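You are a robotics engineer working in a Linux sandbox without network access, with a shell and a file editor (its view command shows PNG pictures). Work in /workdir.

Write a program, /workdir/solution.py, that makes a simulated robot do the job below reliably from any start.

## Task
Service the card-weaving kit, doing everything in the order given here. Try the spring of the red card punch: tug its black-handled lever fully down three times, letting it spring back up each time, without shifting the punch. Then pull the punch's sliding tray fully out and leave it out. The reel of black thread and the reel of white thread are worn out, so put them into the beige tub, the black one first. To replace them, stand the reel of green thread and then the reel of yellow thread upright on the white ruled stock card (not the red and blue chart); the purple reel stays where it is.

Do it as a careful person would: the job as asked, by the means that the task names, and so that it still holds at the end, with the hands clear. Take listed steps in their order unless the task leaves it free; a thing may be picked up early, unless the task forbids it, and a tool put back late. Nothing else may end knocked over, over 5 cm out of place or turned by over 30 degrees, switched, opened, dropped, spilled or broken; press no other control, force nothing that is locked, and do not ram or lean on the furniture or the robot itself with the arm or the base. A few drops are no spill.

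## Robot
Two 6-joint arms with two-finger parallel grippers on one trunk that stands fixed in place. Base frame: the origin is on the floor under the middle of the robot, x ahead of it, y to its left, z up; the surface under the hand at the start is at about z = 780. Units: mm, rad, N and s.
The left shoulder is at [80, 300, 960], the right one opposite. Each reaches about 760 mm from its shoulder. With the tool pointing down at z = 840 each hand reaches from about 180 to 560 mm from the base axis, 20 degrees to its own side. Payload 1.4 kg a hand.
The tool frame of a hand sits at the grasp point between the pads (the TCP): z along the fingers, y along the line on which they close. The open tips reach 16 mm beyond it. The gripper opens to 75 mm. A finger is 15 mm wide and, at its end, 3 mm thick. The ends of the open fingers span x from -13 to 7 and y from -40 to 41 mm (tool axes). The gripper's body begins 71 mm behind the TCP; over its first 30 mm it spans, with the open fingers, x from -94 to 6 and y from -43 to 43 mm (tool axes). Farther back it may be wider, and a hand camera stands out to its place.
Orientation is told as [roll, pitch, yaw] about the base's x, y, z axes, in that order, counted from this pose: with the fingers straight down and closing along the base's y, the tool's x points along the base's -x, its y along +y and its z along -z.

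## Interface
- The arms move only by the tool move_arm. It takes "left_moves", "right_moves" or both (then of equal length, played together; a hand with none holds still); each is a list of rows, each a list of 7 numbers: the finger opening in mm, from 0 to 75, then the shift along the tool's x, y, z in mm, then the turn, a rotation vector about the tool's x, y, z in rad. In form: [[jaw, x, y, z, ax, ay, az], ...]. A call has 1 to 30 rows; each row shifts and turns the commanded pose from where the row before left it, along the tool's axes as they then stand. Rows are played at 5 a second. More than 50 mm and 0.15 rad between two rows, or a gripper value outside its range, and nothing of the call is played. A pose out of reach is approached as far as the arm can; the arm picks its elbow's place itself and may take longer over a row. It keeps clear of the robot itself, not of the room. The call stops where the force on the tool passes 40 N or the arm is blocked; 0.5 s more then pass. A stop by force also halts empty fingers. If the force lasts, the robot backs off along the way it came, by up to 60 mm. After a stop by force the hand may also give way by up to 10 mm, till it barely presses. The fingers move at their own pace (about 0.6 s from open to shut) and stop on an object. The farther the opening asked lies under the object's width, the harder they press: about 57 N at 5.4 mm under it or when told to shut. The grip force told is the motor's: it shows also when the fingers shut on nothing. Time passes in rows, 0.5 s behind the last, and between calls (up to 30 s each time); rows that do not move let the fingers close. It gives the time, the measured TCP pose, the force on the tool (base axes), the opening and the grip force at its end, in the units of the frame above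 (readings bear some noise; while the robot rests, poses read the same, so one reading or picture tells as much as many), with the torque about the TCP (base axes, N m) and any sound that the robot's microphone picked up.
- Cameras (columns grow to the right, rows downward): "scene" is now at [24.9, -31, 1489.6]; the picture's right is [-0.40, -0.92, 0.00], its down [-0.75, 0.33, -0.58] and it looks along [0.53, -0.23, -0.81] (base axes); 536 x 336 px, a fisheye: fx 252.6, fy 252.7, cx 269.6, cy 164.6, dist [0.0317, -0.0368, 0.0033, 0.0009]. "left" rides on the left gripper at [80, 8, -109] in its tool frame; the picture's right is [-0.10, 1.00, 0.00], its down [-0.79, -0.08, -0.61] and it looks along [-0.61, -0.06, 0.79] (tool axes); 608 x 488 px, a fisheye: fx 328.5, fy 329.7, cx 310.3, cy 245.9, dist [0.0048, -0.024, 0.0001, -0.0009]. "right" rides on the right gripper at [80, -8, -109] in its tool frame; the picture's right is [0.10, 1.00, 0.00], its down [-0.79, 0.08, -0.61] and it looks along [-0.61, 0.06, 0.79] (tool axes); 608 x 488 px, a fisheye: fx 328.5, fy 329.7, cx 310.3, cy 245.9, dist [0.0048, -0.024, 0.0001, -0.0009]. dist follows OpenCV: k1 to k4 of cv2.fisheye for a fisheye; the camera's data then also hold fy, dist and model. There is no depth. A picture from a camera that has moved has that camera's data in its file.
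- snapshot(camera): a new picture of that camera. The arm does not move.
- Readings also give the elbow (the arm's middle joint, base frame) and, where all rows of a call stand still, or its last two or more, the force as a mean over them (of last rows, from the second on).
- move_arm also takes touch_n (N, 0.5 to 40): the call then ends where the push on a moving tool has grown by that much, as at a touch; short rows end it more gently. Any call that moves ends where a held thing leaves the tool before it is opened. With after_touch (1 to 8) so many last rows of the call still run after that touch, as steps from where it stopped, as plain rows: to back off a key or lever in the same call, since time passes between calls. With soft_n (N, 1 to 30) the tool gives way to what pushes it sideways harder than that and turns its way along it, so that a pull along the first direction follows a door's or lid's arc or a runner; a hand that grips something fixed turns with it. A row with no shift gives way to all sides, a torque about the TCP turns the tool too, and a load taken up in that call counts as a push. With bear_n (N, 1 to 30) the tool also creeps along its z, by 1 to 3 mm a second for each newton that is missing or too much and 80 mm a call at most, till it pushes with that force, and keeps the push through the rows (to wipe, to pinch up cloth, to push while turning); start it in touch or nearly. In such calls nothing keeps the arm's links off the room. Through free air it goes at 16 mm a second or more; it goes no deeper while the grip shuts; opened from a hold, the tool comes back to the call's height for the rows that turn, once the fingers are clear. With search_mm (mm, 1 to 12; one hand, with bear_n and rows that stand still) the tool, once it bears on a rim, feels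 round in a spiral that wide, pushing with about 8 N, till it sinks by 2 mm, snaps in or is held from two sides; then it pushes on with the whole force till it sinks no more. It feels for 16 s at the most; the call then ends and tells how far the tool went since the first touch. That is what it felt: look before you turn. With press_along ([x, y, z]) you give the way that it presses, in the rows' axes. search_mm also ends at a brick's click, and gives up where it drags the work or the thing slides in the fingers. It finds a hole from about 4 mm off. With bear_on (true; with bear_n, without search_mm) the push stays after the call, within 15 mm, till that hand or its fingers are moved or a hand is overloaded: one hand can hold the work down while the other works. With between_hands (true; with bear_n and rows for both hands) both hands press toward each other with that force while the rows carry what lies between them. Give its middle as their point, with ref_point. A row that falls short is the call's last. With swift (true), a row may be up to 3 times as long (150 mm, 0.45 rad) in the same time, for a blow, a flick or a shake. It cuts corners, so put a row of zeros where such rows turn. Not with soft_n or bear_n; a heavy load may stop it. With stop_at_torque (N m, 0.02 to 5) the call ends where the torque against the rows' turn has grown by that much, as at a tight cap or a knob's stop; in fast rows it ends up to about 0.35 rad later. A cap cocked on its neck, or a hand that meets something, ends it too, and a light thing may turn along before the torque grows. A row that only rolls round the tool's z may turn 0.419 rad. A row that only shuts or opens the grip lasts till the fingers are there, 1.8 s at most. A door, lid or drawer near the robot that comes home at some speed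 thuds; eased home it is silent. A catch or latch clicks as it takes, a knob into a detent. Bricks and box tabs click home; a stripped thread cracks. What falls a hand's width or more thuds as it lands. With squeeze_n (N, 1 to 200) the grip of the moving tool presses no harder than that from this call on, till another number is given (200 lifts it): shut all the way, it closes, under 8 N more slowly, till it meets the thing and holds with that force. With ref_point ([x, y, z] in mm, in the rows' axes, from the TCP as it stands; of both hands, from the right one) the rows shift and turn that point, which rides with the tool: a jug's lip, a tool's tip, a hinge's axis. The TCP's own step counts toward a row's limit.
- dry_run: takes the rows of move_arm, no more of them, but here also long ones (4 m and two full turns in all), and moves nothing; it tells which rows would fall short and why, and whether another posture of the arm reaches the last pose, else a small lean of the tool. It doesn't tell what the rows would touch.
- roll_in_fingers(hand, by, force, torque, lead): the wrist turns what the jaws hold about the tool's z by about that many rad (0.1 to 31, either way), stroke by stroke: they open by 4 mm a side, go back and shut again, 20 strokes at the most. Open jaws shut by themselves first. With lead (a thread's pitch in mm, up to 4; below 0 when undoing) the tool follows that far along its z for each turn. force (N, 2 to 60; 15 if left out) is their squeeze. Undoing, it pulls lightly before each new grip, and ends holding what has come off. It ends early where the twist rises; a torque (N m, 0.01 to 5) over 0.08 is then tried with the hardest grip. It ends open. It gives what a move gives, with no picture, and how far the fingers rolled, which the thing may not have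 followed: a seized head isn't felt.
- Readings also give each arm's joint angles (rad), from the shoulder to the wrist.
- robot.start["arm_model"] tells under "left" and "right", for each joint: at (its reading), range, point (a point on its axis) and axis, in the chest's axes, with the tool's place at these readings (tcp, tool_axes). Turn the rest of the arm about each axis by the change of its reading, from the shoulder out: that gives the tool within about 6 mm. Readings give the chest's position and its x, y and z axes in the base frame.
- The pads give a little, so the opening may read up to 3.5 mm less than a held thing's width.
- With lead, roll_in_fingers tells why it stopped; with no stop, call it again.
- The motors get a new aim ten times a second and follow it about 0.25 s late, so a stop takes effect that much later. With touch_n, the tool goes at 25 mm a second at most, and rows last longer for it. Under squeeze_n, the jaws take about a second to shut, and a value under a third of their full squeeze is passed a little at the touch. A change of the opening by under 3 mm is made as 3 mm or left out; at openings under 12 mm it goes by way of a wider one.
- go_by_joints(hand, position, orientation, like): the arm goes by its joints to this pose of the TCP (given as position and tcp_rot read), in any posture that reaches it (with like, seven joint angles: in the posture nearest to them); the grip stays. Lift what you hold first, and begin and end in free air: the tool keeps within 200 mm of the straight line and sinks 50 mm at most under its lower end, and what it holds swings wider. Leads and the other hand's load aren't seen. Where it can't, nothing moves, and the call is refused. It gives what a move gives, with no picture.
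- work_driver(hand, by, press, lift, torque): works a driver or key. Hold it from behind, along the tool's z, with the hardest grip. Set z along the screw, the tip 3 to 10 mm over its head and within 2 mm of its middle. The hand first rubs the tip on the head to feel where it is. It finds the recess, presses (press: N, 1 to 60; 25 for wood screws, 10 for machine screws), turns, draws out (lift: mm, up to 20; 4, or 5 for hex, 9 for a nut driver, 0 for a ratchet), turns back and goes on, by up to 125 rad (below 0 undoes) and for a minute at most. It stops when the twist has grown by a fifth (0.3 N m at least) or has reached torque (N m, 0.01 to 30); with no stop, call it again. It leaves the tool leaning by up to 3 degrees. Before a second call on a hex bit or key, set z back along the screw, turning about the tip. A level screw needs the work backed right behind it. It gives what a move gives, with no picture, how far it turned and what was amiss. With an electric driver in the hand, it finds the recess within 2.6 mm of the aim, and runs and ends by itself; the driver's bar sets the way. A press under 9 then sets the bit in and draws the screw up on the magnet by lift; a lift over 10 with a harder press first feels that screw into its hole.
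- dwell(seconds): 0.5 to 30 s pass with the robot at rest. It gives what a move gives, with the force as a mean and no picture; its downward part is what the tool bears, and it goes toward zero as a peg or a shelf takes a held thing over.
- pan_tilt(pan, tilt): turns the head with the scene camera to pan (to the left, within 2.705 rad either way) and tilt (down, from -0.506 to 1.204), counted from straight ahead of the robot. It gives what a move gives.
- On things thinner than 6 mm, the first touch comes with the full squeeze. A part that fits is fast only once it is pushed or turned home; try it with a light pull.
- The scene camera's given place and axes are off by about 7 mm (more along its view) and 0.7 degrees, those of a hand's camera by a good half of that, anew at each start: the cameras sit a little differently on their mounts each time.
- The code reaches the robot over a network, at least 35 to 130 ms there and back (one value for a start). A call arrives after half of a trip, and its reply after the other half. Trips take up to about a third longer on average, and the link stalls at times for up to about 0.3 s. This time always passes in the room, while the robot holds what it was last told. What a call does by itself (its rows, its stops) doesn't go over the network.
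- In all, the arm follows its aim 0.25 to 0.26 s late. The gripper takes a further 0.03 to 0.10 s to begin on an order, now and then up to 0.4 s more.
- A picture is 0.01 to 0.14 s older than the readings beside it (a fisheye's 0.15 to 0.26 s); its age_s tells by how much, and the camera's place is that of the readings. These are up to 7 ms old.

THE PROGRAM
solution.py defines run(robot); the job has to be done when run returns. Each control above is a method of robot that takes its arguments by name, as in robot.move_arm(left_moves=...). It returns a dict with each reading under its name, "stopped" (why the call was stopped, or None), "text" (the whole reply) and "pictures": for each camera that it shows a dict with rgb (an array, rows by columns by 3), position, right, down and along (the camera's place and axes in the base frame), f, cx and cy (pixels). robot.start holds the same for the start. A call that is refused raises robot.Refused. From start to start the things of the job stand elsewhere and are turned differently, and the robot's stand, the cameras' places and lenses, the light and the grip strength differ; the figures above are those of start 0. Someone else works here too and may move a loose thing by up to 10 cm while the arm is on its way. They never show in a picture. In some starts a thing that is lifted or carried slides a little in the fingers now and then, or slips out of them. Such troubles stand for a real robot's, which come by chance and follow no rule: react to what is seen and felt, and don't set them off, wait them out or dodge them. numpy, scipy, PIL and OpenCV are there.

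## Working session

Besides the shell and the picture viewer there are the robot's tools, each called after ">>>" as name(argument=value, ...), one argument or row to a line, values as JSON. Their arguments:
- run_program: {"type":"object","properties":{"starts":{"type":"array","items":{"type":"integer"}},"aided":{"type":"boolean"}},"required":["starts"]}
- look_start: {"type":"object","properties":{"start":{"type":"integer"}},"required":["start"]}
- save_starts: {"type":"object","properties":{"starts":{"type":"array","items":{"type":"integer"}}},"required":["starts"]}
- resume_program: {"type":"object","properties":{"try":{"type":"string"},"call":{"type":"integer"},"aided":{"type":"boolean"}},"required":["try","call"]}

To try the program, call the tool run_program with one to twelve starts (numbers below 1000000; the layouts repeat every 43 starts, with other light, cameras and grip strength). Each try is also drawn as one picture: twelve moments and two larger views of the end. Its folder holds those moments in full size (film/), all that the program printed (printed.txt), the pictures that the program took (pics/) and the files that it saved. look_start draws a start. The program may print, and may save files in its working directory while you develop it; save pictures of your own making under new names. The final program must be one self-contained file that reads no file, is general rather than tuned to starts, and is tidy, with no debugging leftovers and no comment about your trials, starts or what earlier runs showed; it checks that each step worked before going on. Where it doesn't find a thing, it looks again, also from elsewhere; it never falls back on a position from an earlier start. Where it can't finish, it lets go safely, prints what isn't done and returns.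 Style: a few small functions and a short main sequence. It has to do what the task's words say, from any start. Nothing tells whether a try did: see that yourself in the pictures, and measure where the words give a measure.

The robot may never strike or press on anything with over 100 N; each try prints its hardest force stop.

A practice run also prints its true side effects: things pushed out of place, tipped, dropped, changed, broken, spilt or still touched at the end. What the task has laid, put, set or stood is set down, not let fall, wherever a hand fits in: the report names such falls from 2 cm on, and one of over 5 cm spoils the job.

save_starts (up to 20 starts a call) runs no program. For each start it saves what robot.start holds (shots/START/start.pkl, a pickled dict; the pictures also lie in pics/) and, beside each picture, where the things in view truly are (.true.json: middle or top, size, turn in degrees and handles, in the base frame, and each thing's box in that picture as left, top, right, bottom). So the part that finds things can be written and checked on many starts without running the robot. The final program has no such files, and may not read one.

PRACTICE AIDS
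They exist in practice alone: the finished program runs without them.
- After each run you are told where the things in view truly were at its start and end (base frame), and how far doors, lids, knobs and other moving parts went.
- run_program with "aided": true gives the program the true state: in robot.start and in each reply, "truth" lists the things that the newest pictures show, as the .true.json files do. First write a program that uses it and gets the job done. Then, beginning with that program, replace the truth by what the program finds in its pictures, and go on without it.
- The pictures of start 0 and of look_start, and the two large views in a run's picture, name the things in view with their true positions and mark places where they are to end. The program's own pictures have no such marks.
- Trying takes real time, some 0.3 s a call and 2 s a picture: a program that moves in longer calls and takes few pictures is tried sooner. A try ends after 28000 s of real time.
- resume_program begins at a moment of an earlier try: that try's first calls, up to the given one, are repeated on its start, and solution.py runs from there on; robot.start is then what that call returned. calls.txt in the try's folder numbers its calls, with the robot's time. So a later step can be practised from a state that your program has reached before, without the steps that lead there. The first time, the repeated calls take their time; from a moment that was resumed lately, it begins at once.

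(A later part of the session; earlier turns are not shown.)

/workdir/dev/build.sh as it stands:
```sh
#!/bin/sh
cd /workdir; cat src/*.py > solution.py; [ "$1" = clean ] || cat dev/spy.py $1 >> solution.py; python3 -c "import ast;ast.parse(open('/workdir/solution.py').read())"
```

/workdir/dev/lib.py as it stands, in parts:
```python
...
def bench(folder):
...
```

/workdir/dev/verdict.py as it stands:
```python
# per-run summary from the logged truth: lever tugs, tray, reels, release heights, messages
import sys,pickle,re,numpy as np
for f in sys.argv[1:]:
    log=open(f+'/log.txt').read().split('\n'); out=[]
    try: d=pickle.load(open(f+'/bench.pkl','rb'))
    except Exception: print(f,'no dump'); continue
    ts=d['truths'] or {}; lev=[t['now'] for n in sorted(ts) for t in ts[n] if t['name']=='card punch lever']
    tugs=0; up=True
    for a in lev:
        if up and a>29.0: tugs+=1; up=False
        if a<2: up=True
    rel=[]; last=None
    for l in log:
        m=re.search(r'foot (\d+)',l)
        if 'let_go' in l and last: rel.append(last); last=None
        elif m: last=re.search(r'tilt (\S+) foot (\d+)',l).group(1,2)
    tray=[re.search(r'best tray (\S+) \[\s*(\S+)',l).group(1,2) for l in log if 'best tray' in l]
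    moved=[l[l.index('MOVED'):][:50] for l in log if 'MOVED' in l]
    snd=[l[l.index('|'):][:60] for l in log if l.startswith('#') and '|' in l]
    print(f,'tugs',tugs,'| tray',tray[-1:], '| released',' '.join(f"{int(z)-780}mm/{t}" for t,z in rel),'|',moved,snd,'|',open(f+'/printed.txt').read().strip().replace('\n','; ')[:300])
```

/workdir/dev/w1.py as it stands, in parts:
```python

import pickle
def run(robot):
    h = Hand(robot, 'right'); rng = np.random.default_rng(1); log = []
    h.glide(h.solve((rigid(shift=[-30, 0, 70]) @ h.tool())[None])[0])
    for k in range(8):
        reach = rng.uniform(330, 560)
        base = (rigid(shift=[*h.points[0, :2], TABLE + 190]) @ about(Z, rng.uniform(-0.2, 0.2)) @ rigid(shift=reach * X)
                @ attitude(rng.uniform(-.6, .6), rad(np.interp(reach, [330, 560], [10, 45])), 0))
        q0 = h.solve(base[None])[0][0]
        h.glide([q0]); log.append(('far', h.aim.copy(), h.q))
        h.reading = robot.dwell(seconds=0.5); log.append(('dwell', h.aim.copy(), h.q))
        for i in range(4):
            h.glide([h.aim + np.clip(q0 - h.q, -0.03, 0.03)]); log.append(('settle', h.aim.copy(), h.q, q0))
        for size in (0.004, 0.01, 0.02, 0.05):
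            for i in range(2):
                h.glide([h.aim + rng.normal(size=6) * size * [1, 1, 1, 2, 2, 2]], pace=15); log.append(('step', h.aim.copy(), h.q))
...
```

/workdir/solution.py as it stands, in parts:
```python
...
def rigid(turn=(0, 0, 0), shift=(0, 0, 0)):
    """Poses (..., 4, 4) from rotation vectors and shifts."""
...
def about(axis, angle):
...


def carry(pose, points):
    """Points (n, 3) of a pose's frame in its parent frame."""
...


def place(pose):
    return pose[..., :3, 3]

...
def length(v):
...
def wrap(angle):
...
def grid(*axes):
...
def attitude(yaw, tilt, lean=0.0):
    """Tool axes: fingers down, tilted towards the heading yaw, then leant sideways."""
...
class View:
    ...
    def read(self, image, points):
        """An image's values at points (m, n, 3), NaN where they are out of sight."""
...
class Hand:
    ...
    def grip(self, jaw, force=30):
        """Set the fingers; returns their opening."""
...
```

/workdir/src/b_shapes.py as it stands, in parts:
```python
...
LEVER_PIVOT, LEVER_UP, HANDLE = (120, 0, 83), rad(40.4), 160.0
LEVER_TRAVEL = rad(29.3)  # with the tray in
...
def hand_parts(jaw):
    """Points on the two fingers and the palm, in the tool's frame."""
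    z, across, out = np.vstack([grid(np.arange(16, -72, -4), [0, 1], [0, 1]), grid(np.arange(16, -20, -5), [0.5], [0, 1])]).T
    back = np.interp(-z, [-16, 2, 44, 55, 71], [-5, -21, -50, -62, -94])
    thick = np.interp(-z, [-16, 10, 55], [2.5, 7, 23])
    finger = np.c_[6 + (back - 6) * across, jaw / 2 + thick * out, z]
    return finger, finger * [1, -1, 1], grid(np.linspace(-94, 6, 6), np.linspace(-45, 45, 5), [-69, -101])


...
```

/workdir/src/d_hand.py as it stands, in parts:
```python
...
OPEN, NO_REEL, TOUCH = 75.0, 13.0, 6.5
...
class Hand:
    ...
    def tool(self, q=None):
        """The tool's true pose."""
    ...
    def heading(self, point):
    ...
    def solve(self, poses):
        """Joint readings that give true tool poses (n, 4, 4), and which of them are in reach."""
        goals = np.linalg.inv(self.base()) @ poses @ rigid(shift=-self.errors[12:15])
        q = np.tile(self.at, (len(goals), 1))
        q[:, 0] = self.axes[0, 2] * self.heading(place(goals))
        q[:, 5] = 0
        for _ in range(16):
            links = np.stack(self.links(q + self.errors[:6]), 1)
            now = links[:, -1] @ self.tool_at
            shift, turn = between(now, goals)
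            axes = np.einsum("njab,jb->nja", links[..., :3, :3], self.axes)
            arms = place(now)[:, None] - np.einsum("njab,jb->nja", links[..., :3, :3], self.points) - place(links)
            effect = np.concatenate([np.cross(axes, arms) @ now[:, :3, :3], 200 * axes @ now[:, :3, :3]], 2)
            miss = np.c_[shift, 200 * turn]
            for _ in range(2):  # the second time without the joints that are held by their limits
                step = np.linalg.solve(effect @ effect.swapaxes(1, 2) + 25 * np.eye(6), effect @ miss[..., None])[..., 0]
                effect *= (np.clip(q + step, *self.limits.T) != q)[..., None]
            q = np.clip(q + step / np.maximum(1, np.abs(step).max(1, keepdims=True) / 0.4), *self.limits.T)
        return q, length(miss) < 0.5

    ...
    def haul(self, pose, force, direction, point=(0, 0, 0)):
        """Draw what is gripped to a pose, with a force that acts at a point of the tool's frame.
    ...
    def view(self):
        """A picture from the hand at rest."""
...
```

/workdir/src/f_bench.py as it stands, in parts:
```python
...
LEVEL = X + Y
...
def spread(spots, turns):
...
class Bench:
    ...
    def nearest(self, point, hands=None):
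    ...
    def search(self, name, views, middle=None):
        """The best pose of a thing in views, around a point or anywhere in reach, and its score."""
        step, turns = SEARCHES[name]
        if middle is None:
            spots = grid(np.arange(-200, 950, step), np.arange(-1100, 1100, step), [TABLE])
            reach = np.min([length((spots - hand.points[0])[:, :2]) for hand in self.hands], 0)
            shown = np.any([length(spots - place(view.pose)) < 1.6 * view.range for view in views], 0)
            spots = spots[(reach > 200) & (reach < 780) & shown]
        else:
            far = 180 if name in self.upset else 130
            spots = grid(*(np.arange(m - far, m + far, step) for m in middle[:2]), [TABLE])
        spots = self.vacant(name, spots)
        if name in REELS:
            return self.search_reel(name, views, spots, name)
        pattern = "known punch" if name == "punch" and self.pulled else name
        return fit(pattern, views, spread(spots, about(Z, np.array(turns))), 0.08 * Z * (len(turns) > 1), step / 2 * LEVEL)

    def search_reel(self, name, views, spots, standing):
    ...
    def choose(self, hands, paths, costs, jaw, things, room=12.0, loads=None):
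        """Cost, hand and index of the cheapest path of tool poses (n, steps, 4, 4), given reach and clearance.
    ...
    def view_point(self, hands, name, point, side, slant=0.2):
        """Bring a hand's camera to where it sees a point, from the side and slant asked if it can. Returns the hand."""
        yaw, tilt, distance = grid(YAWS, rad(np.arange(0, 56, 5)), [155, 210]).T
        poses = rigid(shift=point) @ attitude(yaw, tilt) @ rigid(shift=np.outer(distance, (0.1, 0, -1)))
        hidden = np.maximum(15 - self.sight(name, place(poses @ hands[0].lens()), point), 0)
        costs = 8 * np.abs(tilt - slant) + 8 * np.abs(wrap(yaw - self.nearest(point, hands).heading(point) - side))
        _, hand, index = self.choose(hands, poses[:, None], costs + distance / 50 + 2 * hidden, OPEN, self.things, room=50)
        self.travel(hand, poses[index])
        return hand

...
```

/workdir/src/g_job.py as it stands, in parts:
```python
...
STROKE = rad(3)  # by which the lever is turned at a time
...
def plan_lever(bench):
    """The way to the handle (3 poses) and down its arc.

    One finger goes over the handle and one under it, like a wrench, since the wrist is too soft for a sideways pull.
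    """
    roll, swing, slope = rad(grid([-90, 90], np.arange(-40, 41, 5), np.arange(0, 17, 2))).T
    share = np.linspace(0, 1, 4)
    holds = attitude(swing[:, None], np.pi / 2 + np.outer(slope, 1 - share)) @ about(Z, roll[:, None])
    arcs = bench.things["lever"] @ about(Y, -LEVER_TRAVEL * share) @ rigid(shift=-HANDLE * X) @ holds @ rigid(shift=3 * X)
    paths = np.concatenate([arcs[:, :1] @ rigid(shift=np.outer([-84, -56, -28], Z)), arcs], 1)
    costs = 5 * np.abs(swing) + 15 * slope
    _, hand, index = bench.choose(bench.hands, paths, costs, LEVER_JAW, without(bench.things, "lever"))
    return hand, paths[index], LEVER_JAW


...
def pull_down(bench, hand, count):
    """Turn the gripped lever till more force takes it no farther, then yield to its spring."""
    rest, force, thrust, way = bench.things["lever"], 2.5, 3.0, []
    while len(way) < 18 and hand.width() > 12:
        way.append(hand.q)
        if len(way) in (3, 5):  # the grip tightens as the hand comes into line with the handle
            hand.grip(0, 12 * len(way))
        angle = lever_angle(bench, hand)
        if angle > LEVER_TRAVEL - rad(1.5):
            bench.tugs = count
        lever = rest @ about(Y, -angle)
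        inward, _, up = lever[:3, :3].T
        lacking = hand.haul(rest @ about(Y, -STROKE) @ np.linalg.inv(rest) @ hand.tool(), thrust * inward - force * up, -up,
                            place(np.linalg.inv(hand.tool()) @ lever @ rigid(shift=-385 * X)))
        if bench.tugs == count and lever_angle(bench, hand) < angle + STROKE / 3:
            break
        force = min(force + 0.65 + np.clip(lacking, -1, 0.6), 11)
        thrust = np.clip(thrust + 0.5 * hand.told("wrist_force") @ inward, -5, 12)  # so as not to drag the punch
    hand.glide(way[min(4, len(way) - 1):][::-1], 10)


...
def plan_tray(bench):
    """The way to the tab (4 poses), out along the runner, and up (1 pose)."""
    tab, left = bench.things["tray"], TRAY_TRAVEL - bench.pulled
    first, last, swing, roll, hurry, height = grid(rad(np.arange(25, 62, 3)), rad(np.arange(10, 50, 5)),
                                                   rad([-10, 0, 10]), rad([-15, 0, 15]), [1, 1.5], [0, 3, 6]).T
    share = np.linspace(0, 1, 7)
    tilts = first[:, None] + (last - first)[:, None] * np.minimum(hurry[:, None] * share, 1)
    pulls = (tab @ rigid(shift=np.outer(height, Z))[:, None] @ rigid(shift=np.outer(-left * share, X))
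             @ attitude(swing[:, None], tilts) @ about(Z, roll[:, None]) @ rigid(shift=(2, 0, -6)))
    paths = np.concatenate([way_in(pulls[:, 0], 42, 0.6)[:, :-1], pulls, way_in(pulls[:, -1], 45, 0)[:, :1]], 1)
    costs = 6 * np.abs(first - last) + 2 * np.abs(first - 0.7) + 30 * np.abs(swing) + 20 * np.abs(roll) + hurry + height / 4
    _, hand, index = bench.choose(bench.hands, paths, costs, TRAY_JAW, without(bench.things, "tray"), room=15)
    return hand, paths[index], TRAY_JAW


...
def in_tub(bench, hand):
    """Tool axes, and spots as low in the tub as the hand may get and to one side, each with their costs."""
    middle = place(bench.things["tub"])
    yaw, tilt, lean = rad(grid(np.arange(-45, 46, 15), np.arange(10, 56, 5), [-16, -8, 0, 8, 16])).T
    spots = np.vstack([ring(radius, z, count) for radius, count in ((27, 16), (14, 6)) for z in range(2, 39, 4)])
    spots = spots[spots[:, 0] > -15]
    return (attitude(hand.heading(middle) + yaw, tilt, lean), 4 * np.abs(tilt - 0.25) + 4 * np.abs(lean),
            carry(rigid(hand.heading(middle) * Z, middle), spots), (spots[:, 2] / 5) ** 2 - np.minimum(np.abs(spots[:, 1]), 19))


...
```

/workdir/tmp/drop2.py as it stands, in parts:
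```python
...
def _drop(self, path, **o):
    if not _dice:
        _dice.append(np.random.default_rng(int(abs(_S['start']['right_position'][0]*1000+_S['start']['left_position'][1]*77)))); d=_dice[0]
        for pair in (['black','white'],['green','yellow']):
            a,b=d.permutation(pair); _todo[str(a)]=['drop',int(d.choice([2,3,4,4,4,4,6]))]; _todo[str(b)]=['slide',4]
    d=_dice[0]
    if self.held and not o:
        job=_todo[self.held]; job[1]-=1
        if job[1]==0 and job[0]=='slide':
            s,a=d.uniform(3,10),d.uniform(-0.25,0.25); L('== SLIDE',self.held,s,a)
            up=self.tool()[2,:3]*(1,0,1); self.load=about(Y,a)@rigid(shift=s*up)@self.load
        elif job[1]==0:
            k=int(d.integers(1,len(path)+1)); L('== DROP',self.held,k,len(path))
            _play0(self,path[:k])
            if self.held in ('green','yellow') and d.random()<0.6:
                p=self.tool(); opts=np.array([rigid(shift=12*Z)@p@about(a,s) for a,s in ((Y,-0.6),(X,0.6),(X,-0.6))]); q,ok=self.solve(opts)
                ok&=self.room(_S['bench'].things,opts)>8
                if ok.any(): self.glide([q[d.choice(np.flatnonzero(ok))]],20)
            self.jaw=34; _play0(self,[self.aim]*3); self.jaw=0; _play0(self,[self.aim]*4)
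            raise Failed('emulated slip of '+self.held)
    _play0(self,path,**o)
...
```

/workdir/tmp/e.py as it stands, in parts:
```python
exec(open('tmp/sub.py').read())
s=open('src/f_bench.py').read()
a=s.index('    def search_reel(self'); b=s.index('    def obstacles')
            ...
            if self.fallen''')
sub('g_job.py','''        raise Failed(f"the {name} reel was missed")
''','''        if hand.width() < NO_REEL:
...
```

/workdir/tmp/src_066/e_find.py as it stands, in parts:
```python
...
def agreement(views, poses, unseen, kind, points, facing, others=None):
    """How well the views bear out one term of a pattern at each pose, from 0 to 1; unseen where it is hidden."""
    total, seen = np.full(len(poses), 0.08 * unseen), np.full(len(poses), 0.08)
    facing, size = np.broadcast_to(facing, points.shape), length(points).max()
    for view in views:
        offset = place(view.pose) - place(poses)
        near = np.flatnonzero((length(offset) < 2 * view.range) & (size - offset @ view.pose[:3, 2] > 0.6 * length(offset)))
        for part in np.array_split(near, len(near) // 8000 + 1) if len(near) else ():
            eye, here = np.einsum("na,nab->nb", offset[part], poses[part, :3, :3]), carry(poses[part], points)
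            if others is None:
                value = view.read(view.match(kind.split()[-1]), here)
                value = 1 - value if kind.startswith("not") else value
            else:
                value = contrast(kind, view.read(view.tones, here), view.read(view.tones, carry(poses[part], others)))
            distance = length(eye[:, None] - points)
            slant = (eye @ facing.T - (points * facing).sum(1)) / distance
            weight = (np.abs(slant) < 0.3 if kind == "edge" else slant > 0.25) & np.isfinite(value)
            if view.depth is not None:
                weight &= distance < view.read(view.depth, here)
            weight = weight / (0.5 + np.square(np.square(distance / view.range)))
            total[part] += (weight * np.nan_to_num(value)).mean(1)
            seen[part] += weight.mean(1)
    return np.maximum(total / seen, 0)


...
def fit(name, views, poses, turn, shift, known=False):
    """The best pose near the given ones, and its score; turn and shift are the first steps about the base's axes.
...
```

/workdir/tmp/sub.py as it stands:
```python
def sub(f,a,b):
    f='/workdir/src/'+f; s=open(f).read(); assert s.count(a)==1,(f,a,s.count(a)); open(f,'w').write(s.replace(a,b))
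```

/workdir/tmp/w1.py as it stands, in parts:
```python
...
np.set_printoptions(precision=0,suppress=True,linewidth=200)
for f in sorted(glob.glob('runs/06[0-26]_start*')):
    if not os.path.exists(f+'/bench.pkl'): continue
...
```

```bash
cd /workdir; python3 - <<'E'
exec(open('tmp/sub.py').read())
sub('b_shapes.py','''    z, across, out = np.vstack([grid(np.arange(16, -72, -4), [0, 1], [0, 1]), grid(np.arange(16, -20, -5), [0.5], [0, 1])]).T
''','''    edges, pads = grid(np.arange(16, -72, -4), [0, 1], [0, 1]), grid(np.arange(16, -20, -5), [0.5], [0, 1])
    z, across, out = np.vstack([edges, pads]).T
''')
sub('d_hand.py','''                step = np.linalg.solve(effect @ effect.swapaxes(1, 2) + 25 * np.eye(6), effect @ miss[..., None])[..., 0]
''','''                damped = effect @ effect.swapaxes(1, 2) + 25 * np.eye(6)
                step = np.linalg.solve(damped, effect @ miss[..., None])[..., 0]
''')
sub('e_find.py','''        near = np.flatnonzero((length(offset) < 2 * view.range) & (size - offset @ view.pose[:3, 2] > 0.6 * length(offset)))
''','''        ahead = size - offset @ view.pose[:3, 2] > 0.6 * length(offset)
        near = np.flatnonzero(ahead & (length(offset) < 2 * view.range))
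''')
sub('f_bench.py','''        return fit(pattern, views, spread(spots, about(Z, np.array(turns))), 0.08 * Z * (len(turns) > 1), step / 2 * LEVEL)
''','''        poses = spread(spots, about(Z, np.array(turns)))
        return fit(pattern, views, poses, 0.08 * Z * (len(turns) > 1), step / 2 * LEVEL)
''')
sub('f_bench.py','''        costs = 8 * np.abs(tilt - slant) + 8 * np.abs(wrap(yaw - self.nearest(point, hands).heading(point) - side))
        _, hand, index = self.choose(hands, poses[:, None], costs + distance / 50 + 2 * hidden, OPEN, self.things, room=50)
''','''        aside = wrap(yaw - self.nearest(point, hands).heading(point) - side)
        costs = 8 * np.abs(tilt - slant) + 8 * np.abs(aside) + distance / 50 + 2 * hidden
        _, hand, index = self.choose(hands, poses[:, None], costs, OPEN, self.things, room=50)
''')
sub('g_job.py','''    arcs = bench.things["lever"] @ about(Y, -LEVER_TRAVEL * share) @ rigid(shift=-HANDLE * X) @ holds @ rigid(shift=3 * X)
''','''    handle = bench.things["lever"] @ about(Y, -LEVER_TRAVEL * share) @ rigid(shift=-HANDLE * X)
    arcs = handle @ holds @ rigid(shift=3 * X)
''')
sub('g_job.py','''        lacking = hand.haul(rest @ about(Y, -STROKE) @ np.linalg.inv(rest) @ hand.tool(), thrust * inward - force * up, -up,
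                            place(np.linalg.inv(hand.tool()) @ lever @ rigid(shift=-385 * X)))
''','''        goal = rest @ about(Y, -STROKE) @ np.linalg.inv(rest) @ hand.tool()
        wrist = place(np.linalg.inv(hand.tool()) @ lever @ rigid(shift=-385 * X))
        lacking = hand.haul(goal, thrust * inward - force * up, -up, wrist)
''')
sub('g_job.py','''    costs = 6 * np.abs(first - last) + 2 * np.abs(first - 0.7) + 30 * np.abs(swing) + 20 * np.abs(roll) + hurry + height / 4
''','''    costs = np.abs(np.c_[first - last, first - 0.7, swing, roll, hurry, height]) @ [6, 2, 30, 20, 1, 0.25]
''')
sub('g_job.py','''    return (attitude(hand.heading(middle) + yaw, tilt, lean), 4 * np.abs(tilt - 0.25) + 4 * np.abs(lean),
            carry(rigid(hand.heading(middle) * Z, middle), spots), (spots[:, 2] / 5) ** 2 - np.minimum(np.abs(spots[:, 1]), 19))
''','''    spot_costs = (spots[:, 2] / 5) ** 2 - np.minimum(np.abs(spots[:, 1]), 19)
    return (attitude(hand.heading(middle) + yaw, tilt, lean), 4 * np.abs(tilt - 0.25) + 4 * np.abs(lean),
            carry(rigid(hand.heading(middle) * Z, middle), spots), spot_costs)
''')
E
dev/build.sh clean; python3 - <<'E'
import ast,re,collections
s=open('/workdir/solution.py').read(); t=ast.parse(s)
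names=collections.Counter()
for n in ast.walk(t):
    if isinstance(n,ast.Name) and isinstance(n.ctx,ast.Load): names[n.id]+=1
    if isinstance(n,ast.Attribute) and isinstance(n.ctx,ast.Load): names[n.attr]+=1
for n in ast.walk(t):
    if isinstance(n,(ast.FunctionDef,ast.ClassDef)) and not names[n.name]: print('unused def',n.name)
    if isinstance(n,ast.Name) and isinstance(n.ctx,ast.Store) and not names[n.id]: print('unused',n.id,n.lineno)
    if isinstance(n,ast.Attribute) and isinstance(n.ctx,ast.Store) and not names[n.attr]: print('unused attr',n.attr,n.lineno)
    if isinstance(n,ast.FunctionDef):
        loads={x.id for x in ast.walk(n) if isinstance(x,ast.Name) and isinstance(x.ctx,ast.Load)}
        for a in n.args.args:
            if a.arg not in loads: print('unused arg',n.name,a.arg)
        for x in ast.walk(n):
            if isinstance(x,ast.Name) and isinstance(x.ctx,ast.Store) and x.id not in loads and x.id!='_': print('unused local',n.name,x.id)
print([i for i,l in enumerate(s.split('\n')) if len(l)>120], len(re.findall(r'\n\n\n\n',s)), len(s.split('\n')))
E
cat tmp/x.py
```

```text
unused def run
unused def __init__
unused def __init__
unused def __init__
unused arg choose self
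unused arg around self
unused _ 1240
unused _ 296
unused _ 315
unused _ 315
unused _ 388
unused _ 446
unused _ 464
unused _ 1167
unused _ 1173
unused _ 1231
unused _ 1355
unused _ 1355
unused _ 1419
unused _ 396
unused _ 1021
unused _ 1033
unused _ 1033
unused _ 1188
unused _ 861
unused _ 1316
[] 0 1519
_S['marks']=1
def ang(h): return [x['now'] for x in h.reading.get('truth',()) if 'lever' in x['name'] or 'tray' in x['name']]
def _h(r,t,h,p,f,d,*a):
    s,u=between(h.nominal(h.q),h.nominal(h.aim))
    L(f"      HAUL f{f@d:.1f} lack{r:.1f} lag{length(s):.0f} est{np.degrees(lever_angle(_S['bench'],h)):.1f} {ang(h)} w{h.width()}")
_patch(Hand,'haul',_h)
_patch(globals(),'best',lambda r,t,name,v,p,*a: L(f"   best {name} {r[1]:.2f} {place(np.linalg.inv(_S['bench'].things[name])@r[0])}") if name in ('lever','tray') and len(p)>1 else 0)
```

```bash
cd /workdir; python3 - <<'E'
exec(open('tmp/sub.py').read())
sub('g_job.py','''        wrist = place(np.linalg.inv(hand.tool()) @ lever @ rigid(shift=-385 * X))
''','''        wrist = place(np.linalg.inv(hand.tool()) @ lever @ rigid(shift=-385 * X))  # where the arm's force acts
''')
E
sed -e "s/_todo\[str(a)\]=\['drop',int(d.choice(\[2,3,4,4,4,4,6\]))\]/_todo[str(a)]=['slide',4]/" -e 's/d.uniform(3,10)/d.uniform(3,14)/' tmp/drop2.py > tmp/slide.py; grep -n "_todo\[str" tmp/slide.py; dev/build.sh tmp/slide.py
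```

```text
6:            a,b=d.permutation(pair); _todo[str(a)]=['slide',4]; _todo[str(b)]=['slide',4]
```

>>> run_program(
  starts=[109,110,111],
  aided=true,
)

```text
start 109: the program ran to its end; ended at 711 s after 397 calls; force stops 0; side effects: none; picture: runs/067_start109/film.png
truly, at the start (base frame, mm): card punch lever middle [717.0, 110.0, 932.0], turned to -0.0 degrees (shut 0.0, open 36.0); card punch tray middle [709.0, 110.0, 801.0], slid to 0.0 (shut 0.0, open 120.0); thread spool middle [640.0, -104.0, 805.0], turned -90.0 degrees; waste tub middle [656.0, -280.0, 828.0], turned -134.0 degrees; thread spool middle [640.0, -136.0, 805.0], turned -90.0 degrees; thread spool middle [438.0, 19.0, 801.0], turned -90.0 degrees; pasteboard stock card middle [485.0, -75.0, 780.0], turned 158.0 degrees; thread spool middle [492.0, -319.0, 801.0], turned 160.0 degrees; thread spool middle [530.0, -420.0, 801.0], turned -90.0 degrees; ink pad middle [520.0, 500.0, 788.0], turned -90.0 degrees; sponge middle [650.0, 350.0, 796.0]; bead dish middle [640.0, -120.0, 796.0], turned -90.0 degrees; rubber stamp middle [680.0, 520.0, 819.0], turned -90.0 degrees; card punch middle [680.0, 110.0, 827.0], turned -90.0 degrees; threading chart middle [783.0, -230.0, 780.0], its own corners [[727.0, -140.0, 780.0], [721.0, -315.0, 780.0], [839.0, -320.0, 780.0], [845.0, -144.0, 780.0]], 100% lying open; green card blank middle [790.0, 425.0, 780.0], turned -95.0 degrees
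truly, at the end (base frame, mm): card punch lever middle [717.0, 110.0, 932.0], turned to -0.0 degrees (shut 0.0, open 36.0); card punch tray middle [589.0, 110.0, 801.0], slid to 120.0 (shut 0.0, open 120.0); waste tub middle [656.0, -280.0, 828.0], turned -134.0 degrees; thread spool middle [672.0, -297.0, 805.0], turned -163.0 degrees; thread spool middle [458.0, -63.0, 802.0], turned -100.0 degrees; pasteboard stock card middle [485.0, -75.0, 780.0], turned 158.0 degrees; thread spool middle [513.0, -86.0, 802.0], turned 149.0 degrees; thread spool middle [530.0, -420.0, 801.0], turned -90.0 degrees; ink pad middle [520.0, 500.0, 788.0], turned -90.0 degrees; sponge middle [650.0, 350.0, 796.0]
truly, parts that move: card punch lever turns from 0 (shut) to 36 (open) degrees: -0 at the start, -0 to 29.4 on the way, -0 at the end; card punch tray slides from 0 (shut) to 120 (open) mm: 0 at the start, 0 to 120 on the way, 120 at the end; card punch ram slides from 0 (shut) to 10 (open) mm: -0 at the start, -0 to 8 on the way, -0 at the end; bead box lid turns from 0 (shut) to 170 (open) degrees: -0 at the start, -0 to -0 on the way, -0 at the end
calls 397 pictures 59 cpu 106 MB 507

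start 110: the program ran to its end; ended at 769 s after 414 calls; force stops 1, the hardest at 40 N; side effects: none; picture: runs/067_start110/film.png
truly, at the start (base frame, mm): card punch lever middle [767.0, 60.0, 932.0], turned to -0.0 degrees (shut 0.0, open 36.0); card punch tray middle [759.0, 60.0, 801.0], slid to 0.0 (shut 0.0, open 120.0); thread spool middle [690.0, -154.0, 805.0], turned -90.0 degrees; waste tub middle [700.0, -418.0, 828.0], turned -2.0 degrees; thread spool middle [690.0, -186.0, 805.0], turned -90.0 degrees; thread spool middle [501.0, 82.0, 801.0], turned 134.0 degrees; pasteboard stock card middle [543.0, -139.0, 780.0], turned 140.0 degrees; thread spool middle [516.0, -355.0, 801.0], turned -166.0 degrees; ink pad middle [570.0, 450.0, 788.0], turned -90.0 degrees; thread spool middle [580.0, -470.0, 801.0], turned -90.0 degrees; sponge middle [700.0, 300.0, 796.0]; bead dish middle [690.0, -170.0, 796.0], turned -90.0 degrees; rubber stamp middle [730.0, 470.0, 819.0], turned -90.0 degrees; threading chart middle [833.0, -280.0, 780.0], its own corners [[777.0, -190.0, 780.0], [771.0, -365.0, 780.0], [889.0, -370.0, 780.0], [895.0, -194.0, 780.0]], 100% lying open
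truly, at the end (base frame, mm): card punch lever middle [765.0, 60.0, 932.0], turned to -0.0 degrees (shut 0.0, open 36.0); card punch tray middle [637.0, 61.0, 801.0], slid to 120.0 (shut 0.0, open 120.0); waste tub middle [702.0, -417.0, 828.0], turned -3.0 degrees; thread spool middle [525.0, -125.0, 802.0], turned 113.0 degrees; pasteboard stock card middle [543.0, -139.0, 780.0], turned 140.0 degrees; thread spool middle [566.0, -155.0, 802.0], turned -143.0 degrees; ink pad middle [570.0, 450.0, 788.0], turned -90.0 degrees; thread spool middle [580.0, -470.0, 801.0], turned -90.0 degrees
truly, parts that move: card punch lever turns from 0 (shut) to 36 (open) degrees: -0 at the start, -0 to 29.4 on the way, -0 at the end; card punch tray slides from 0 (shut) to 120 (open) mm: 0 at the start, 0 to 120 on the way, 120 at the end; bead box lid turns from 0 (shut) to 170 (open) degrees: -0 at the start, -0 to -0 on the way, -0 at the end; card punch ram slides from 0 (shut) to 10 (open) mm: -0 at the start, -0 to 8 on the way, -0 at the end
the left arm stopped: stopped in row 2 (left hand): the force on the tool passed its limit at 40 N (the readings are from after the stop); the commanded pose is now the measured one
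calls 414 pictures 58 cpu 84 MB 489

start 111: the program ran to its end; ended at 675 s after 381 calls; force stops 0; side effects: none; picture: runs/067_start111/film.png
truly, at the start (base frame, mm): card punch lever middle [717.0, 110.0, 932.0], turned to -0.0 degrees (shut 0.0, open 36.0); card punch tray middle [709.0, 110.0, 801.0], slid to 0.0 (shut 0.0, open 120.0); thread spool middle [640.0, -104.0, 805.0], turned -90.0 degrees; waste tub middle [659.0, -425.0, 828.0], turned 145.0 degrees; thread spool middle [640.0, -136.0, 805.0], turned -90.0 degrees; thread spool middle [436.0, 56.0, 801.0], turned -24.0 degrees; pasteboard stock card middle [472.0, -242.0, 780.0], turned 134.0 degrees; thread spool middle [444.0, -349.0, 801.0], turned -78.0 degrees; thread spool middle [530.0, -420.0, 801.0], turned -90.0 degrees; ink pad middle [520.0, 500.0, 788.0], turned -90.0 degrees; sponge middle [650.0, 350.0, 796.0]; bead dish middle [640.0, -120.0, 796.0], turned -90.0 degrees; rubber stamp middle [680.0, 520.0, 819.0], turned -90.0 degrees; card punch middle [680.0, 110.0, 827.0], turned -90.0 degrees; threading chart middle [783.0, -230.0, 780.0], its own corners [[727.0, -140.0, 780.0], [721.0, -315.0, 780.0], [839.0, -320.0, 780.0], [845.0, -144.0, 780.0]], 100% lying open; green card blank middle [790.0, 425.0, 780.0], turned -95.0 degrees
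truly, at the end (base frame, mm): card punch lever middle [717.0, 110.0, 932.0], turned to -0.0 degrees (shut 0.0, open 36.0); card punch tray middle [589.0, 110.0, 801.0], slid to 120.0 (shut 0.0, open 120.0); waste tub middle [659.0, -425.0, 828.0], turned 145.0 degrees; thread spool middle [687.0, -439.0, 805.0], turned 179.0 degrees; thread spool middle [452.0, -219.0, 802.0], turned -54.0 degrees; pasteboard stock card middle [472.0, -242.0, 780.0], turned 134.0 degrees; thread spool middle [493.0, -262.0, 802.0], turned -58.0 degrees; ink pad middle [520.0, 500.0, 788.0], turned -90.0 degrees; thread spool middle [530.0, -420.0, 801.0], turned -90.0 degrees; sponge middle [650.0, 350.0, 796.0]; rubber stamp middle [680.0, 520.0, 819.0], turned -90.0 degrees
truly, parts that move: card punch lever turns from 0 (shut) to 36 (open) degrees: -0 at the start, -0 to 29.4 on the way, -0 at the end; card punch tray slides from 0 (shut) to 120 (open) mm: 0 at the start, 0 to 120 on the way, 120 at the end; card punch ram slides from 0 (shut) to 10 (open) mm: -0 at the start, -0 to 8 on the way, -0 at the end; bead box lid turns from 0 (shut) to 170 (open) degrees: -0 at the start, -0 to -0 on the way, -0 at the end
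calls 381 pictures 53 cpu 73 MB 471
```

```bash
cd /workdir; python3 dev/verdict.py runs/067_start1*; grep -n -B40 -A12 "STOP" runs/067_start110/log.txt | cut -c1-220; sed -i 's/06\[0-26\]_start/067_start/' tmp/w1.py; python3 tmp/w1.py
```

```text
runs/067_start109 tugs 3 | tray [] | released 25mm/34/22 19mm/5/1 1mm/1/7 1mm/0/11 | [] [] | calls 397 pictures 59 cpu 106 MB 507
runs/067_start110 tugs 3 | tray [] | released 27mm/21/17 33mm/25/24 1mm/1/0 1mm/0/12 | ['MOVED card punch [-2.  1.  0.]', 'MOVED waste tub [2. 1. 0.] in hand [ 2.5 -3.6  3.7'] [] | the left arm stopped: stopped in row 2 (left hand): the force on the tool passed its limit at 40 N (the readings are from after the stop); the commanded pose is now the measured one; calls 414 pictures 58 cpu 84 MB 489
runs/067_start111 tugs 3 | tray [] | released 24mm/26/24 14mm/7/9 1mm/1/4 1mm/0/14 | [] [] | calls 381 pictures 53 cpu 73 MB 471
68-#60 98s tug_lever>approach>travel>_drop l n17 [ 654.7   64.  1005.8] y113 t-7 l-63 F[-3.2  1.2  1.2] w75.0 g0.1
69-#61 100s tug_lever>approach>grip>_drop l n5 [ 656.7   67.3 1007.4] y114 t-7 l-64 F[-2.9  1.2  1.3] w66.1 g0.0
70-#62 102s tug_lever>approach>steer>_drop l n5 [ 658.6   63.8 1003.8] y113 t-7 l-64 F[-6.1  2.6 -0.2] w66.1 g0.1
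71-#64 picture 19 left tug_lever>approach>refresh>look>view
72-   view 16 ties 4 0.5s
73-   fit known punch v1 n1 [734.   57.8 780. ] yaw-0 up1.00 s0.88 moved [-0.5 -0.7  0. ] 0.0s
74-#65 106s tug_lever>follow>steer>_drop l n7 [682.5  58.7 997.1] y114 t-8 l-64 F[-5.6  3.1 -0.7] w66.1 g0.0
75-#66 108s tug_lever>follow>steer>_drop l n7 [708.7  55.7 981.1] y114 t-8 l-64 F[-7.3  2.9 -1.6] w66.1 g0.1
76-#67 110s tug_lever>follow>steer>_drop l n7 [732.5  54.9 968.5] y112 t-7 l-63 F[-8.5  3.7 -1. ] w66.1 g0.1
77-#68 114s tug_lever>grip>_drop l n5 [731.4  54.6 963.4] y111 t-6 l-62 F[-4.   1.4  0.9] w26.3 g13.1
78-#69 115s tug_lever>pull_down>haul>_drop l n4 [727.   52.9 959.3] y110 t-5 l-64 F[ 5.2 -1.5  2.8] w26.0 g11.4
79-#70 117s tug_lever>pull_down>haul>_drop l n4 [724.8  58.3 951.4] y109 t-5 l-67 F[ 4.9 -2.   5.3] w26.3 g12.5
80-#71 118s tug_lever>pull_down>grip>_drop l n5 [718.1  58.1 936.7] y108 t-3 l-64 F[-6.   1.3  3.6] w18.5 g34.5
81-#72 120s tug_lever>pull_down>haul>_drop l n5 [715.1  59.3 929.2] y108 t-3 l-67 F[-9.3  2.2  5.5] w18.5 g34.6
82-#73 122s tug_lever>pull_down>haul>_drop l n4 [710.7  56.5 923.5] y108 t-3 l-70 F[ 5.8 -2.8  3.4] w18.5 g34.3
83-#74 123s tug_lever>pull_down>grip>_drop l n5 [710.   55.2 922.6] y108 t-3 l-70 F[ 4.  -0.9  5.1] w18.5 g58.3
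84-#75 125s tug_lever>pull_down>haul>_drop l n5 [707.4  55.2 914.2] y107 t-3 l-72 F[-2.2  0.3  6.7] w18.2 g58.9
85-#76 126s tug_lever>pull_down>haul>_drop l n4 [704.6  54.5 906.3] y106 t-2 l-75 F[-2.5  2.4  7.6] w18.2 g58.3
86-#77 128s tug_lever>pull_down>haul>_drop l n4 [702.6  54.1 899.8] y106 t-1 l-78 F[2.8 0.7 5.4] w18.2 g58.7
87-#78 130s tug_lever>pull_down>haul>_drop l n4 [700.5  53.7 889.7] y104 t1 l-81 F[-4.5  3.2  8.6] w18.2 g58.1
88-#79 131s tug_lever>pull_down>haul>_drop l n4 [699.5  53.3 886.1] y103 t1 l-83 F[-3.1  3.3 12.7] w18.5 g59.2
89-#80 132s tug_lever>pull_down>haul>_drop l n3 [700.2  53.2 886.5] y106 t-1 l-86 F[-4.5  4.1 16.9] w21.0 g59.1
90-#81 136s tug_lever>pull_down>_drop l n17 [711.9  57.2 923. ] y109 t-5 l-70 F[-3.4  1.   0.2] w18.5 g59.0
91-#82 138s tug_lever>grip>_drop l n5 [717.4  53.4 948.7] y114 t-9 l-73 F[ 3.1 -1.2  1.4] w75.0 g1.2
92-#83 141s tug_lever>steer>_drop l n12 [658.6  65.1 977.3] y109 t-2 l-60 F[ 3.6 -0.9  0.4] w74.8 g0.2
93-== state 83
94-   plan_lever [] left [ 657.9   62.2 1005.2] y114 t-7 l-64 .. [732.9  54.8 968. ] y112 t-7 l-64 .. [697.7  54.9 895. ] y111 t-5 l-79 0.3s
95-#84 143s tug_lever>approach>travel>_drop l n3 [ 655.4   61.3 1003.6] y114 t-7 l-63 F[ 6.4 -2.1  0.4] w74.8 g0.1
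96-#85 145s tug_lever>approach>grip>_drop l n5 [ 655.5   61.2 1003.6] y114 t-7 l-63 F[ 6.4 -1.6  0. ] w65.8 g0.2
97-#86 147s tug_lever>approach>steer>_drop l n5 [ 656.5   61.5 1005.3] y114 t-8 l-63 F[ 1.5  0.5 -0.7] w65.8 g0.1
98-#88 picture 20 left tug_lever>approach>refresh>look>view
99-   view 17 ties 4 0.6s
100-   fit known punch v1 n1 [731.   58.7 780. ] yaw-0 up1.00 s0.89 moved [-3.  1.  0.] 0.1s
101-#89 150s tug_lever>follow>steer>_drop l n7 [ 683.3   59.1 1007.9] y116 t-9 l-65 F[-6.5  1.8 -0.6] w65.8 g0.1
102-#90 152s tug_lever>follow>steer>_drop l n6 [683.8  59.8 995.2] y113 t-7 l-64 F[-5.9  1.5 -0.5] w65.8 g0.1
103-#91 154s tug_lever>follow>steer>_drop l n7 [707.9  57.6 979.6] y112 t-6 l-63 F[-7.7  2.4 -0.6] w65.8 g0.1
104-#92 156s tug_lever>follow>steer>_drop l n7 [731.4  53.4 968.9] y113 t-7 l-64 F[-8.3  1.5 -0.4] w65.8 g0.2
105-#93 161s tug_lever>grip>_drop l n5 [730.7  54.3 964.5] y112 t-7 l-63 F[-3.8  0.2  0.6] w26.3 g11.5
106-#94 163s tug_lever>pull_down>haul>_drop l n4 [722.5  50.3 955.4] y111 t-6 l-65 F[ 4.7 -1.3  1.5] w24.6 g12.2
107-#95 164s tug_lever>pull_down>haul>_drop l n5 [718.2  54.3 946. ] y111 t-5 l-68 F[ 8.7 -2.5  2.2] w24.4 g9.3
108:#96 165s tug_lever>pull_down>grip>_drop l n5 [714.7  55.5 937.2] y110 t-4 l-65 F[-4.2  1.9  0.4] w18.8 g23.8 STOP stopped in row 2 (left hand): the force on the tool passed its limit at 40 N (the readings are from af
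109-#97 167s tug_lever>grip>_drop l n5 [719.4  53.9 949.5] y112 t-6 l-68 F[ 2.  -0.1 -0.4] w75.0 g0.1
110-#98 170s tug_lever>steer>_drop l n12 [660.9  62.3 994.7] y112 t-5 l-63 F[ 5.3 -1.7 -0.3] w75.0 g0.1
111-#100 174s recover>grip>_drop l n5 [661.4  63.5 994.7] y112 t-5 l-63 F[ 6.2 -3.  -0.3] w75.0 g0.0
112-#101 176s recover>withdraw>steer>_drop l n5 [657.8  64.8 997. ] y111 t-5 l-62 F[ 1.1 -0.1 -3.6] w75.0 g0.0
113-#102 178s recover>withdraw>steer>_drop l n6 [ 658.6   64.4 1015.7] y112 t-5 l-63 F[ 1.6  0.2 -1.4] w75.0 g0.0
114-#103 179s recover>withdraw>steer>_drop l n5 [ 657.7   60.8 1026.1] y112 t-6 l-63 F[ 0.1  1.  -2.1] w75.0 g0.1
115-#104 181s recover>withdraw>steer>_drop l n5 [ 657.4   62.3 1032.8] y112 t-6 l-63 F[ 0.3  0.  -2.4] w75.0 g0.1
116-#105 183s recover>withdraw>steer>_drop l n6 [ 657.9   62.4 1048.5] y112 t-5 l-63 F[-0.3 -0.4 -1.5] w75.0 g0.0
117-   plan_lever [] left [ 658.6   62.2 1005.9] y114 t-7 l-64 .. [733.6  54.8 968.8] y112 t-7 l-64 .. [698.3  54.9 895.8] y111 t-5 l-79 0.3s
118-#106 184s tug_lever>approach>travel>_drop l n4 [ 655.9   60.7 1012.2] y113 t-6 l-63 F[-0.2  0.3  2.4] w75.0 g0.0
119-#107 186s tug_lever>approach>grip>_drop l n5 [ 655.9   61.7 1009.7] y113 t-6 l-63 F[-1.   1.   0.8] w66.1 g0.1
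120-#108 188s tug_lever>approach>steer>_drop l n5 [ 658.9   61.5 1005.5] y113 t-7 l-64 F[-0.4  1.2  1.6] w66.1 g0.1
067_start109 216 12 lag before [0. 1. 6.] F -0.5 grip move [-0. -0. -1.] lag [0. 1. 7.] next lag [-1.  2. 10.] 
067_start109 277 7 lag before [-1. -2. -6.] F 0.8 grip move [1. 0. 1.] lag [-2. -2. -6.] next lag [ 0. -2. 10.] settled
067_start109 327 9 lag before [-0. -0. -5.] F 1.7 grip move [ 1.  1. -1.] lag [-1. -1. -5.] next lag [1. 0. 8.] settled
067_start109 380 8 lag before [-1. -1. -7.] F 1.5 grip move [-0. -0. -2.] lag [-1. -1. -5.] next lag [-0.  1.  7.] 
067_start110 238 12 lag before [ 3.  3. 17.] F -0.9 grip move [-1.  0. -1.] lag [ 3.  3. 18.] next lag [ 1.  3. 15.] 
067_start110 286 7 lag before [ -2.  -4. -21.] F -0.2 grip move [1. 0. 1.] lag [ -3.  -5. -22.] next lag [-0. -0. 14.] settled
067_start110 351 15 lag before [ -5.   4. -16.] F 0.2 grip move [1. 1. 1.] lag [ -6.   4. -16.] next lag [-4.  1. -3.] settled
067_start110 397 10 lag before [ -4.  -5. -11.] F -0.1 grip move [-1. -2. -2.] lag [-2. -3. -9.] next lag [ 3. -2.  0.] settled
067_start111 226 14 lag before [ 1. -7.  1.] F -0.6 grip move [-1.  0. -1.] lag [ 2. -7.  2.] next lag [-1. -7.  1.] settled
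067_start111 276 7 lag before [ -2.  -2. -14.] F 0.3 grip move [-0.  0.  0.] lag [ -2.  -3. -14.] next lag [ 0. -3.  1.] settled
067_start111 321 7 lag before [-1. -1. -6.] F 0.9 grip move [-0. -0. -1.] lag [-1. -1. -5.] next lag [1. 1. 3.] 
067_start111 364 9 lag before [-2. -3. -7.] F 0.3 grip move [ 0. -0.  0.] lag [-2. -3. -7.] next lag [-1. -2.  1.] settled
```

```bash
cd /workdir; python3 - <<'E'
exec(open('tmp/sub.py').read())
sub('g_job.py','''        if len(way) in (3, 5):  # the grip tightens as the hand comes into line with the handle
            hand.grip(0, 12 * len(way))
''','''        if len(way) in (3, 5):  # a tighter grip draws the hand into line with the handle, at times with a jolt
            with contextlib.suppress(Failed):
                hand.grip(0, 12 * len(way))
''')
E
dev/build.sh clean; sed -n 1,12p solution.py; tail -30 solution.py
```

```text
"""Service the card-weaving kit: try the punch, pull its tray, bin two reels and stand two new ones.

The hands calibrate themselves on the grain of the table, find things by fitting their known
shapes to the pictures, and choose every pose by its reach and its clearance. Units: mm, rad, N.
"""
import contextlib
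import copy
import itertools

import cv2
import numpy as np
from scipy.spatial.transform import Rotation
        set_down(bench, hand, hand.way_back, PICK_JAW, feel=True)
    if hand:
        bench.park(hand)


STEPS = [
    ("the first tug at the lever", tug_lever, 1),
    ("the second tug", tug_lever, 2),
    ("the third tug", tug_lever, 3),
    ("seeing the lever spring back", see_lever_up),
    ("pulling the tray out", pull_tray),
    ("the black reel into the tub", move_reel, "black", "tub"),
    ("the white reel into the tub", move_reel, "white", "tub"),
    ("the green reel onto the card", move_reel, "green", "card"),
    ("the yellow reel onto the card", move_reel, "yellow", "card"),
    ("seeing that the green reel still stands there", move_reel, "green", "card"),
]


def run(robot):
    bench, left = Bench(robot), list(STEPS)
    try:
        bench.explore()
        while left:
            retry(bench, *left[0][1:])
            left.pop(0)
    except (Failed, robot.Refused) as trouble:
        print(f"Stopped: {trouble}. Not done: {', '.join(step[0] for step in left)}.")
    with contextlib.suppress(Failed, robot.Refused):
        retry(bench, clear_hands)
```

>>> run_program(
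  starts=[112,113,114],
)

```text
start 112: the program ran to its end; ended at 639 s after 365 calls; force stops 0; side effects: none; picture: runs/068_start112/film.png
truly, at the start (base frame, mm): card punch lever middle [717.0, 110.0, 932.0], turned to -0.0 degrees (shut 0.0, open 36.0); card punch tray middle [709.0, 110.0, 801.0], slid to 0.0 (shut 0.0, open 120.0); thread spool middle [640.0, -104.0, 805.0], turned -90.0 degrees; waste tub middle [609.0, -329.0, 828.0], turned -177.0 degrees; thread spool middle [640.0, -136.0, 805.0], turned -90.0 degrees; thread spool middle [608.0, 1.0, 801.0], turned 115.0 degrees; pasteboard stock card middle [527.0, -82.0, 780.0], turned -99.0 degrees; thread spool middle [431.0, -151.0, 801.0], turned 87.0 degrees; thread spool middle [530.0, -420.0, 801.0], turned -90.0 degrees; ink pad middle [520.0, 500.0, 788.0], turned -90.0 degrees; sponge middle [650.0, 350.0, 796.0]; bead dish middle [640.0, -120.0, 796.0], turned -90.0 degrees; rubber stamp middle [680.0, 520.0, 819.0], turned -90.0 degrees; card punch middle [680.0, 110.0, 827.0], turned -90.0 degrees; threading chart middle [783.0, -230.0, 780.0], its own corners [[727.0, -140.0, 780.0], [721.0, -315.0, 780.0], [839.0, -320.0, 780.0], [845.0, -144.0, 780.0]], 100% lying open; green card blank middle [790.0, 425.0, 780.0], turned -95.0 degrees
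truly, at the end (base frame, mm): card punch lever middle [717.0, 110.0, 932.0], turned to -0.0 degrees (shut 0.0, open 36.0); card punch tray middle [589.0, 110.0, 801.0], slid to 120.0 (shut 0.0, open 120.0); thread spool middle [641.0, -318.0, 805.0], turned -77.0 degrees; waste tub middle [609.0, -329.0, 828.0], turned -177.0 degrees; thread spool middle [627.0, -345.0, 805.0], turned -173.0 degrees; thread spool middle [529.0, -107.0, 802.0], turned 104.0 degrees; pasteboard stock card middle [527.0, -82.0, 780.0], turned -99.0 degrees; thread spool middle [522.0, -50.0, 802.0], turned 86.0 degrees; ink pad middle [520.0, 500.0, 788.0], turned -90.0 degrees; thread spool middle [530.0, -420.0, 801.0], turned -90.0 degrees; sponge middle [650.0, 350.0, 796.0]; rubber stamp middle [680.0, 520.0, 819.0], turned -90.0 degrees
truly, parts that move: card punch lever turns from 0 (shut) to 36 (open) degrees: -0 at the start, -0 to 29.4 on the way, -0 at the end; card punch tray slides from 0 (shut) to 120 (open) mm: 0 at the start, 0 to 120 on the way, 120 at the end; card punch ram slides from 0 (shut) to 10 (open) mm: -0 at the start, -0 to 8 on the way, -0 at the end; bead box lid turns from 0 (shut) to 170 (open) degrees: -0 at the start, -0 to -0 on the way, -0 at the end

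start 113: the program ran to its end; ended at 674 s after 377 calls; force stops 0; side effects: none; picture: runs/068_start113/film.png
truly, at the start (base frame, mm): card punch lever middle [667.0, 160.0, 932.0], turned to -0.0 degrees (shut 0.0, open 36.0); card punch tray middle [659.0, 160.0, 801.0], slid to 0.0 (shut 0.0, open 120.0); thread spool middle [590.0, -54.0, 805.0], turned -90.0 degrees; waste tub middle [599.0, -232.0, 828.0], turned 158.0 degrees; thread spool middle [590.0, -86.0, 805.0], turned -90.0 degrees; thread spool middle [584.0, 56.0, 801.0], turned -116.0 degrees; pasteboard stock card middle [467.0, -36.0, 780.0], turned 89.0 degrees; thread spool middle [411.0, -204.0, 801.0], turned 101.0 degrees; thread spool middle [480.0, -370.0, 801.0], turned -90.0 degrees; sponge middle [600.0, 400.0, 796.0]; ink pad middle [470.0, 550.0, 788.0], turned -90.0 degrees; bead dish middle [590.0, -70.0, 796.0], turned -90.0 degrees; card punch middle [630.0, 160.0, 827.0], turned -90.0 degrees; rubber stamp middle [630.0, 570.0, 819.0], turned -90.0 degrees; card punch ram middle [729.0, 160.0, 839.0], slid to -0.0 (shut 0.0, open 10.0); threading chart middle [733.0, -180.0, 780.0], its own corners [[677.0, -90.0, 780.0], [671.0, -265.0, 780.0], [789.0, -270.0, 780.0], [795.0, -94.0, 780.0]], 100% lying open
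truly, at the end (base frame, mm): card punch lever middle [667.0, 160.0, 932.0], turned to -0.0 degrees (shut 0.0, open 36.0); card punch tray middle [539.0, 160.0, 801.0], slid to 120.0 (shut 0.0, open 120.0); waste tub middle [599.0, -232.0, 828.0], turned 158.0 degrees; thread spool middle [474.0, -12.0, 802.0], turned -136.0 degrees; pasteboard stock card middle [467.0, -36.0, 780.0], turned 89.0 degrees; thread spool middle [465.0, -65.0, 802.0], turned 121.0 degrees; thread spool middle [480.0, -370.0, 801.0], turned -90.0 degrees; ink pad middle [470.0, 550.0, 788.0], turned -90.0 degrees; sponge middle [600.0, 400.0, 796.0]; blue card blank middle [560.0, 160.0, 800.0], turned -90.0 degrees; rubber stamp middle [630.0, 570.0, 819.0], turned -90.0 degrees
truly, parts that move: card punch lever turns from 0 (shut) to 36 (open) degrees: -0 at the start, -0 to 29.4 on the way, -0 at the end; card punch tray slides from 0 (shut) to 120 (open) mm: 0 at the start, 0 to 120 on the way, 120 at the end; card punch ram slides from 0 (shut) to 10 (open) mm: -0 at the start, -0 to 8 on the way, -0 at the end; bead box lid turns from 0 (shut) to 170 (open) degrees: -0 at the start, -0 to -0 on the way, -0 at the end

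start 114: the program ran to its end; ended at 679 s after 387 calls; force stops 0; side effects: none; picture: runs/068_start114/film.png
truly, at the start (base frame, mm): card punch lever middle [667.0, 260.0, 932.0], turned to -0.0 degrees (shut 0.0, open 36.0); card punch tray middle [659.0, 260.0, 801.0], slid to 0.0 (shut 0.0, open 120.0); thread spool middle [590.0, 46.0, 805.0], turned -90.0 degrees; waste tub middle [604.0, -243.0, 828.0], turned -139.0 degrees; thread spool middle [590.0, 14.0, 805.0], turned -90.0 degrees; thread spool middle [384.0, 297.0, 801.0], turned -126.0 degrees; pasteboard stock card middle [452.0, 19.0, 780.0], turned -77.0 degrees; thread spool middle [510.0, -115.0, 801.0], turned -132.0 degrees; thread spool middle [480.0, -270.0, 801.0], turned -90.0 degrees; card punch middle [630.0, 260.0, 827.0], turned -90.0 degrees; sponge middle [600.0, 500.0, 796.0]; card punch ram middle [729.0, 260.0, 839.0], slid to -0.0 (shut 0.0, open 10.0); bead dish middle [590.0, 30.0, 796.0], turned -90.0 degrees; ink pad middle [470.0, 650.0, 788.0], turned -90.0 degrees; bead box lid middle [771.0, -277.0, 805.0], turned to -0.0 degrees (shut 0.0, open 170.0); red bead box middle [771.0, -280.0, 792.0], turned -91.0 degrees
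truly, at the end (base frame, mm): card punch lever middle [667.0, 260.0, 932.0], turned to -0.0 degrees (shut 0.0, open 36.0); card punch tray middle [539.0, 260.0, 801.0], slid to 120.0 (shut 0.0, open 120.0); thread spool middle [618.0, -250.0, 805.0], turned 137.0 degrees; waste tub middle [604.0, -243.0, 828.0], turned -139.0 degrees; thread spool middle [447.0, 45.0, 802.0], turned -157.0 degrees; pasteboard stock card middle [452.0, 19.0, 780.0], turned -77.0 degrees; thread spool middle [459.0, -9.0, 802.0], turned -122.0 degrees; thread spool middle [480.0, -270.0, 801.0], turned -90.0 degrees; ink pad middle [470.0, 650.0, 788.0], turned -90.0 degrees; blue card blank middle [560.0, 260.0, 800.0], turned -90.0 degrees; sponge middle [600.0, 500.0, 796.0]
truly, parts that move: card punch lever turns from 0 (shut) to 36 (open) degrees: -0 at the start, -0 to 29.4 on the way, -0 at the end; card punch tray slides from 0 (shut) to 120 (open) mm: 0 at the start, 0 to 120 on the way, 120 at the end; card punch ram slides from 0 (shut) to 10 (open) mm: -0 at the start, -0 to 8 on the way, -0 at the end; bead box lid turns from 0 (shut) to 170 (open) degrees: -0 at the start, -0 to -0 on the way, -0 at the end
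```

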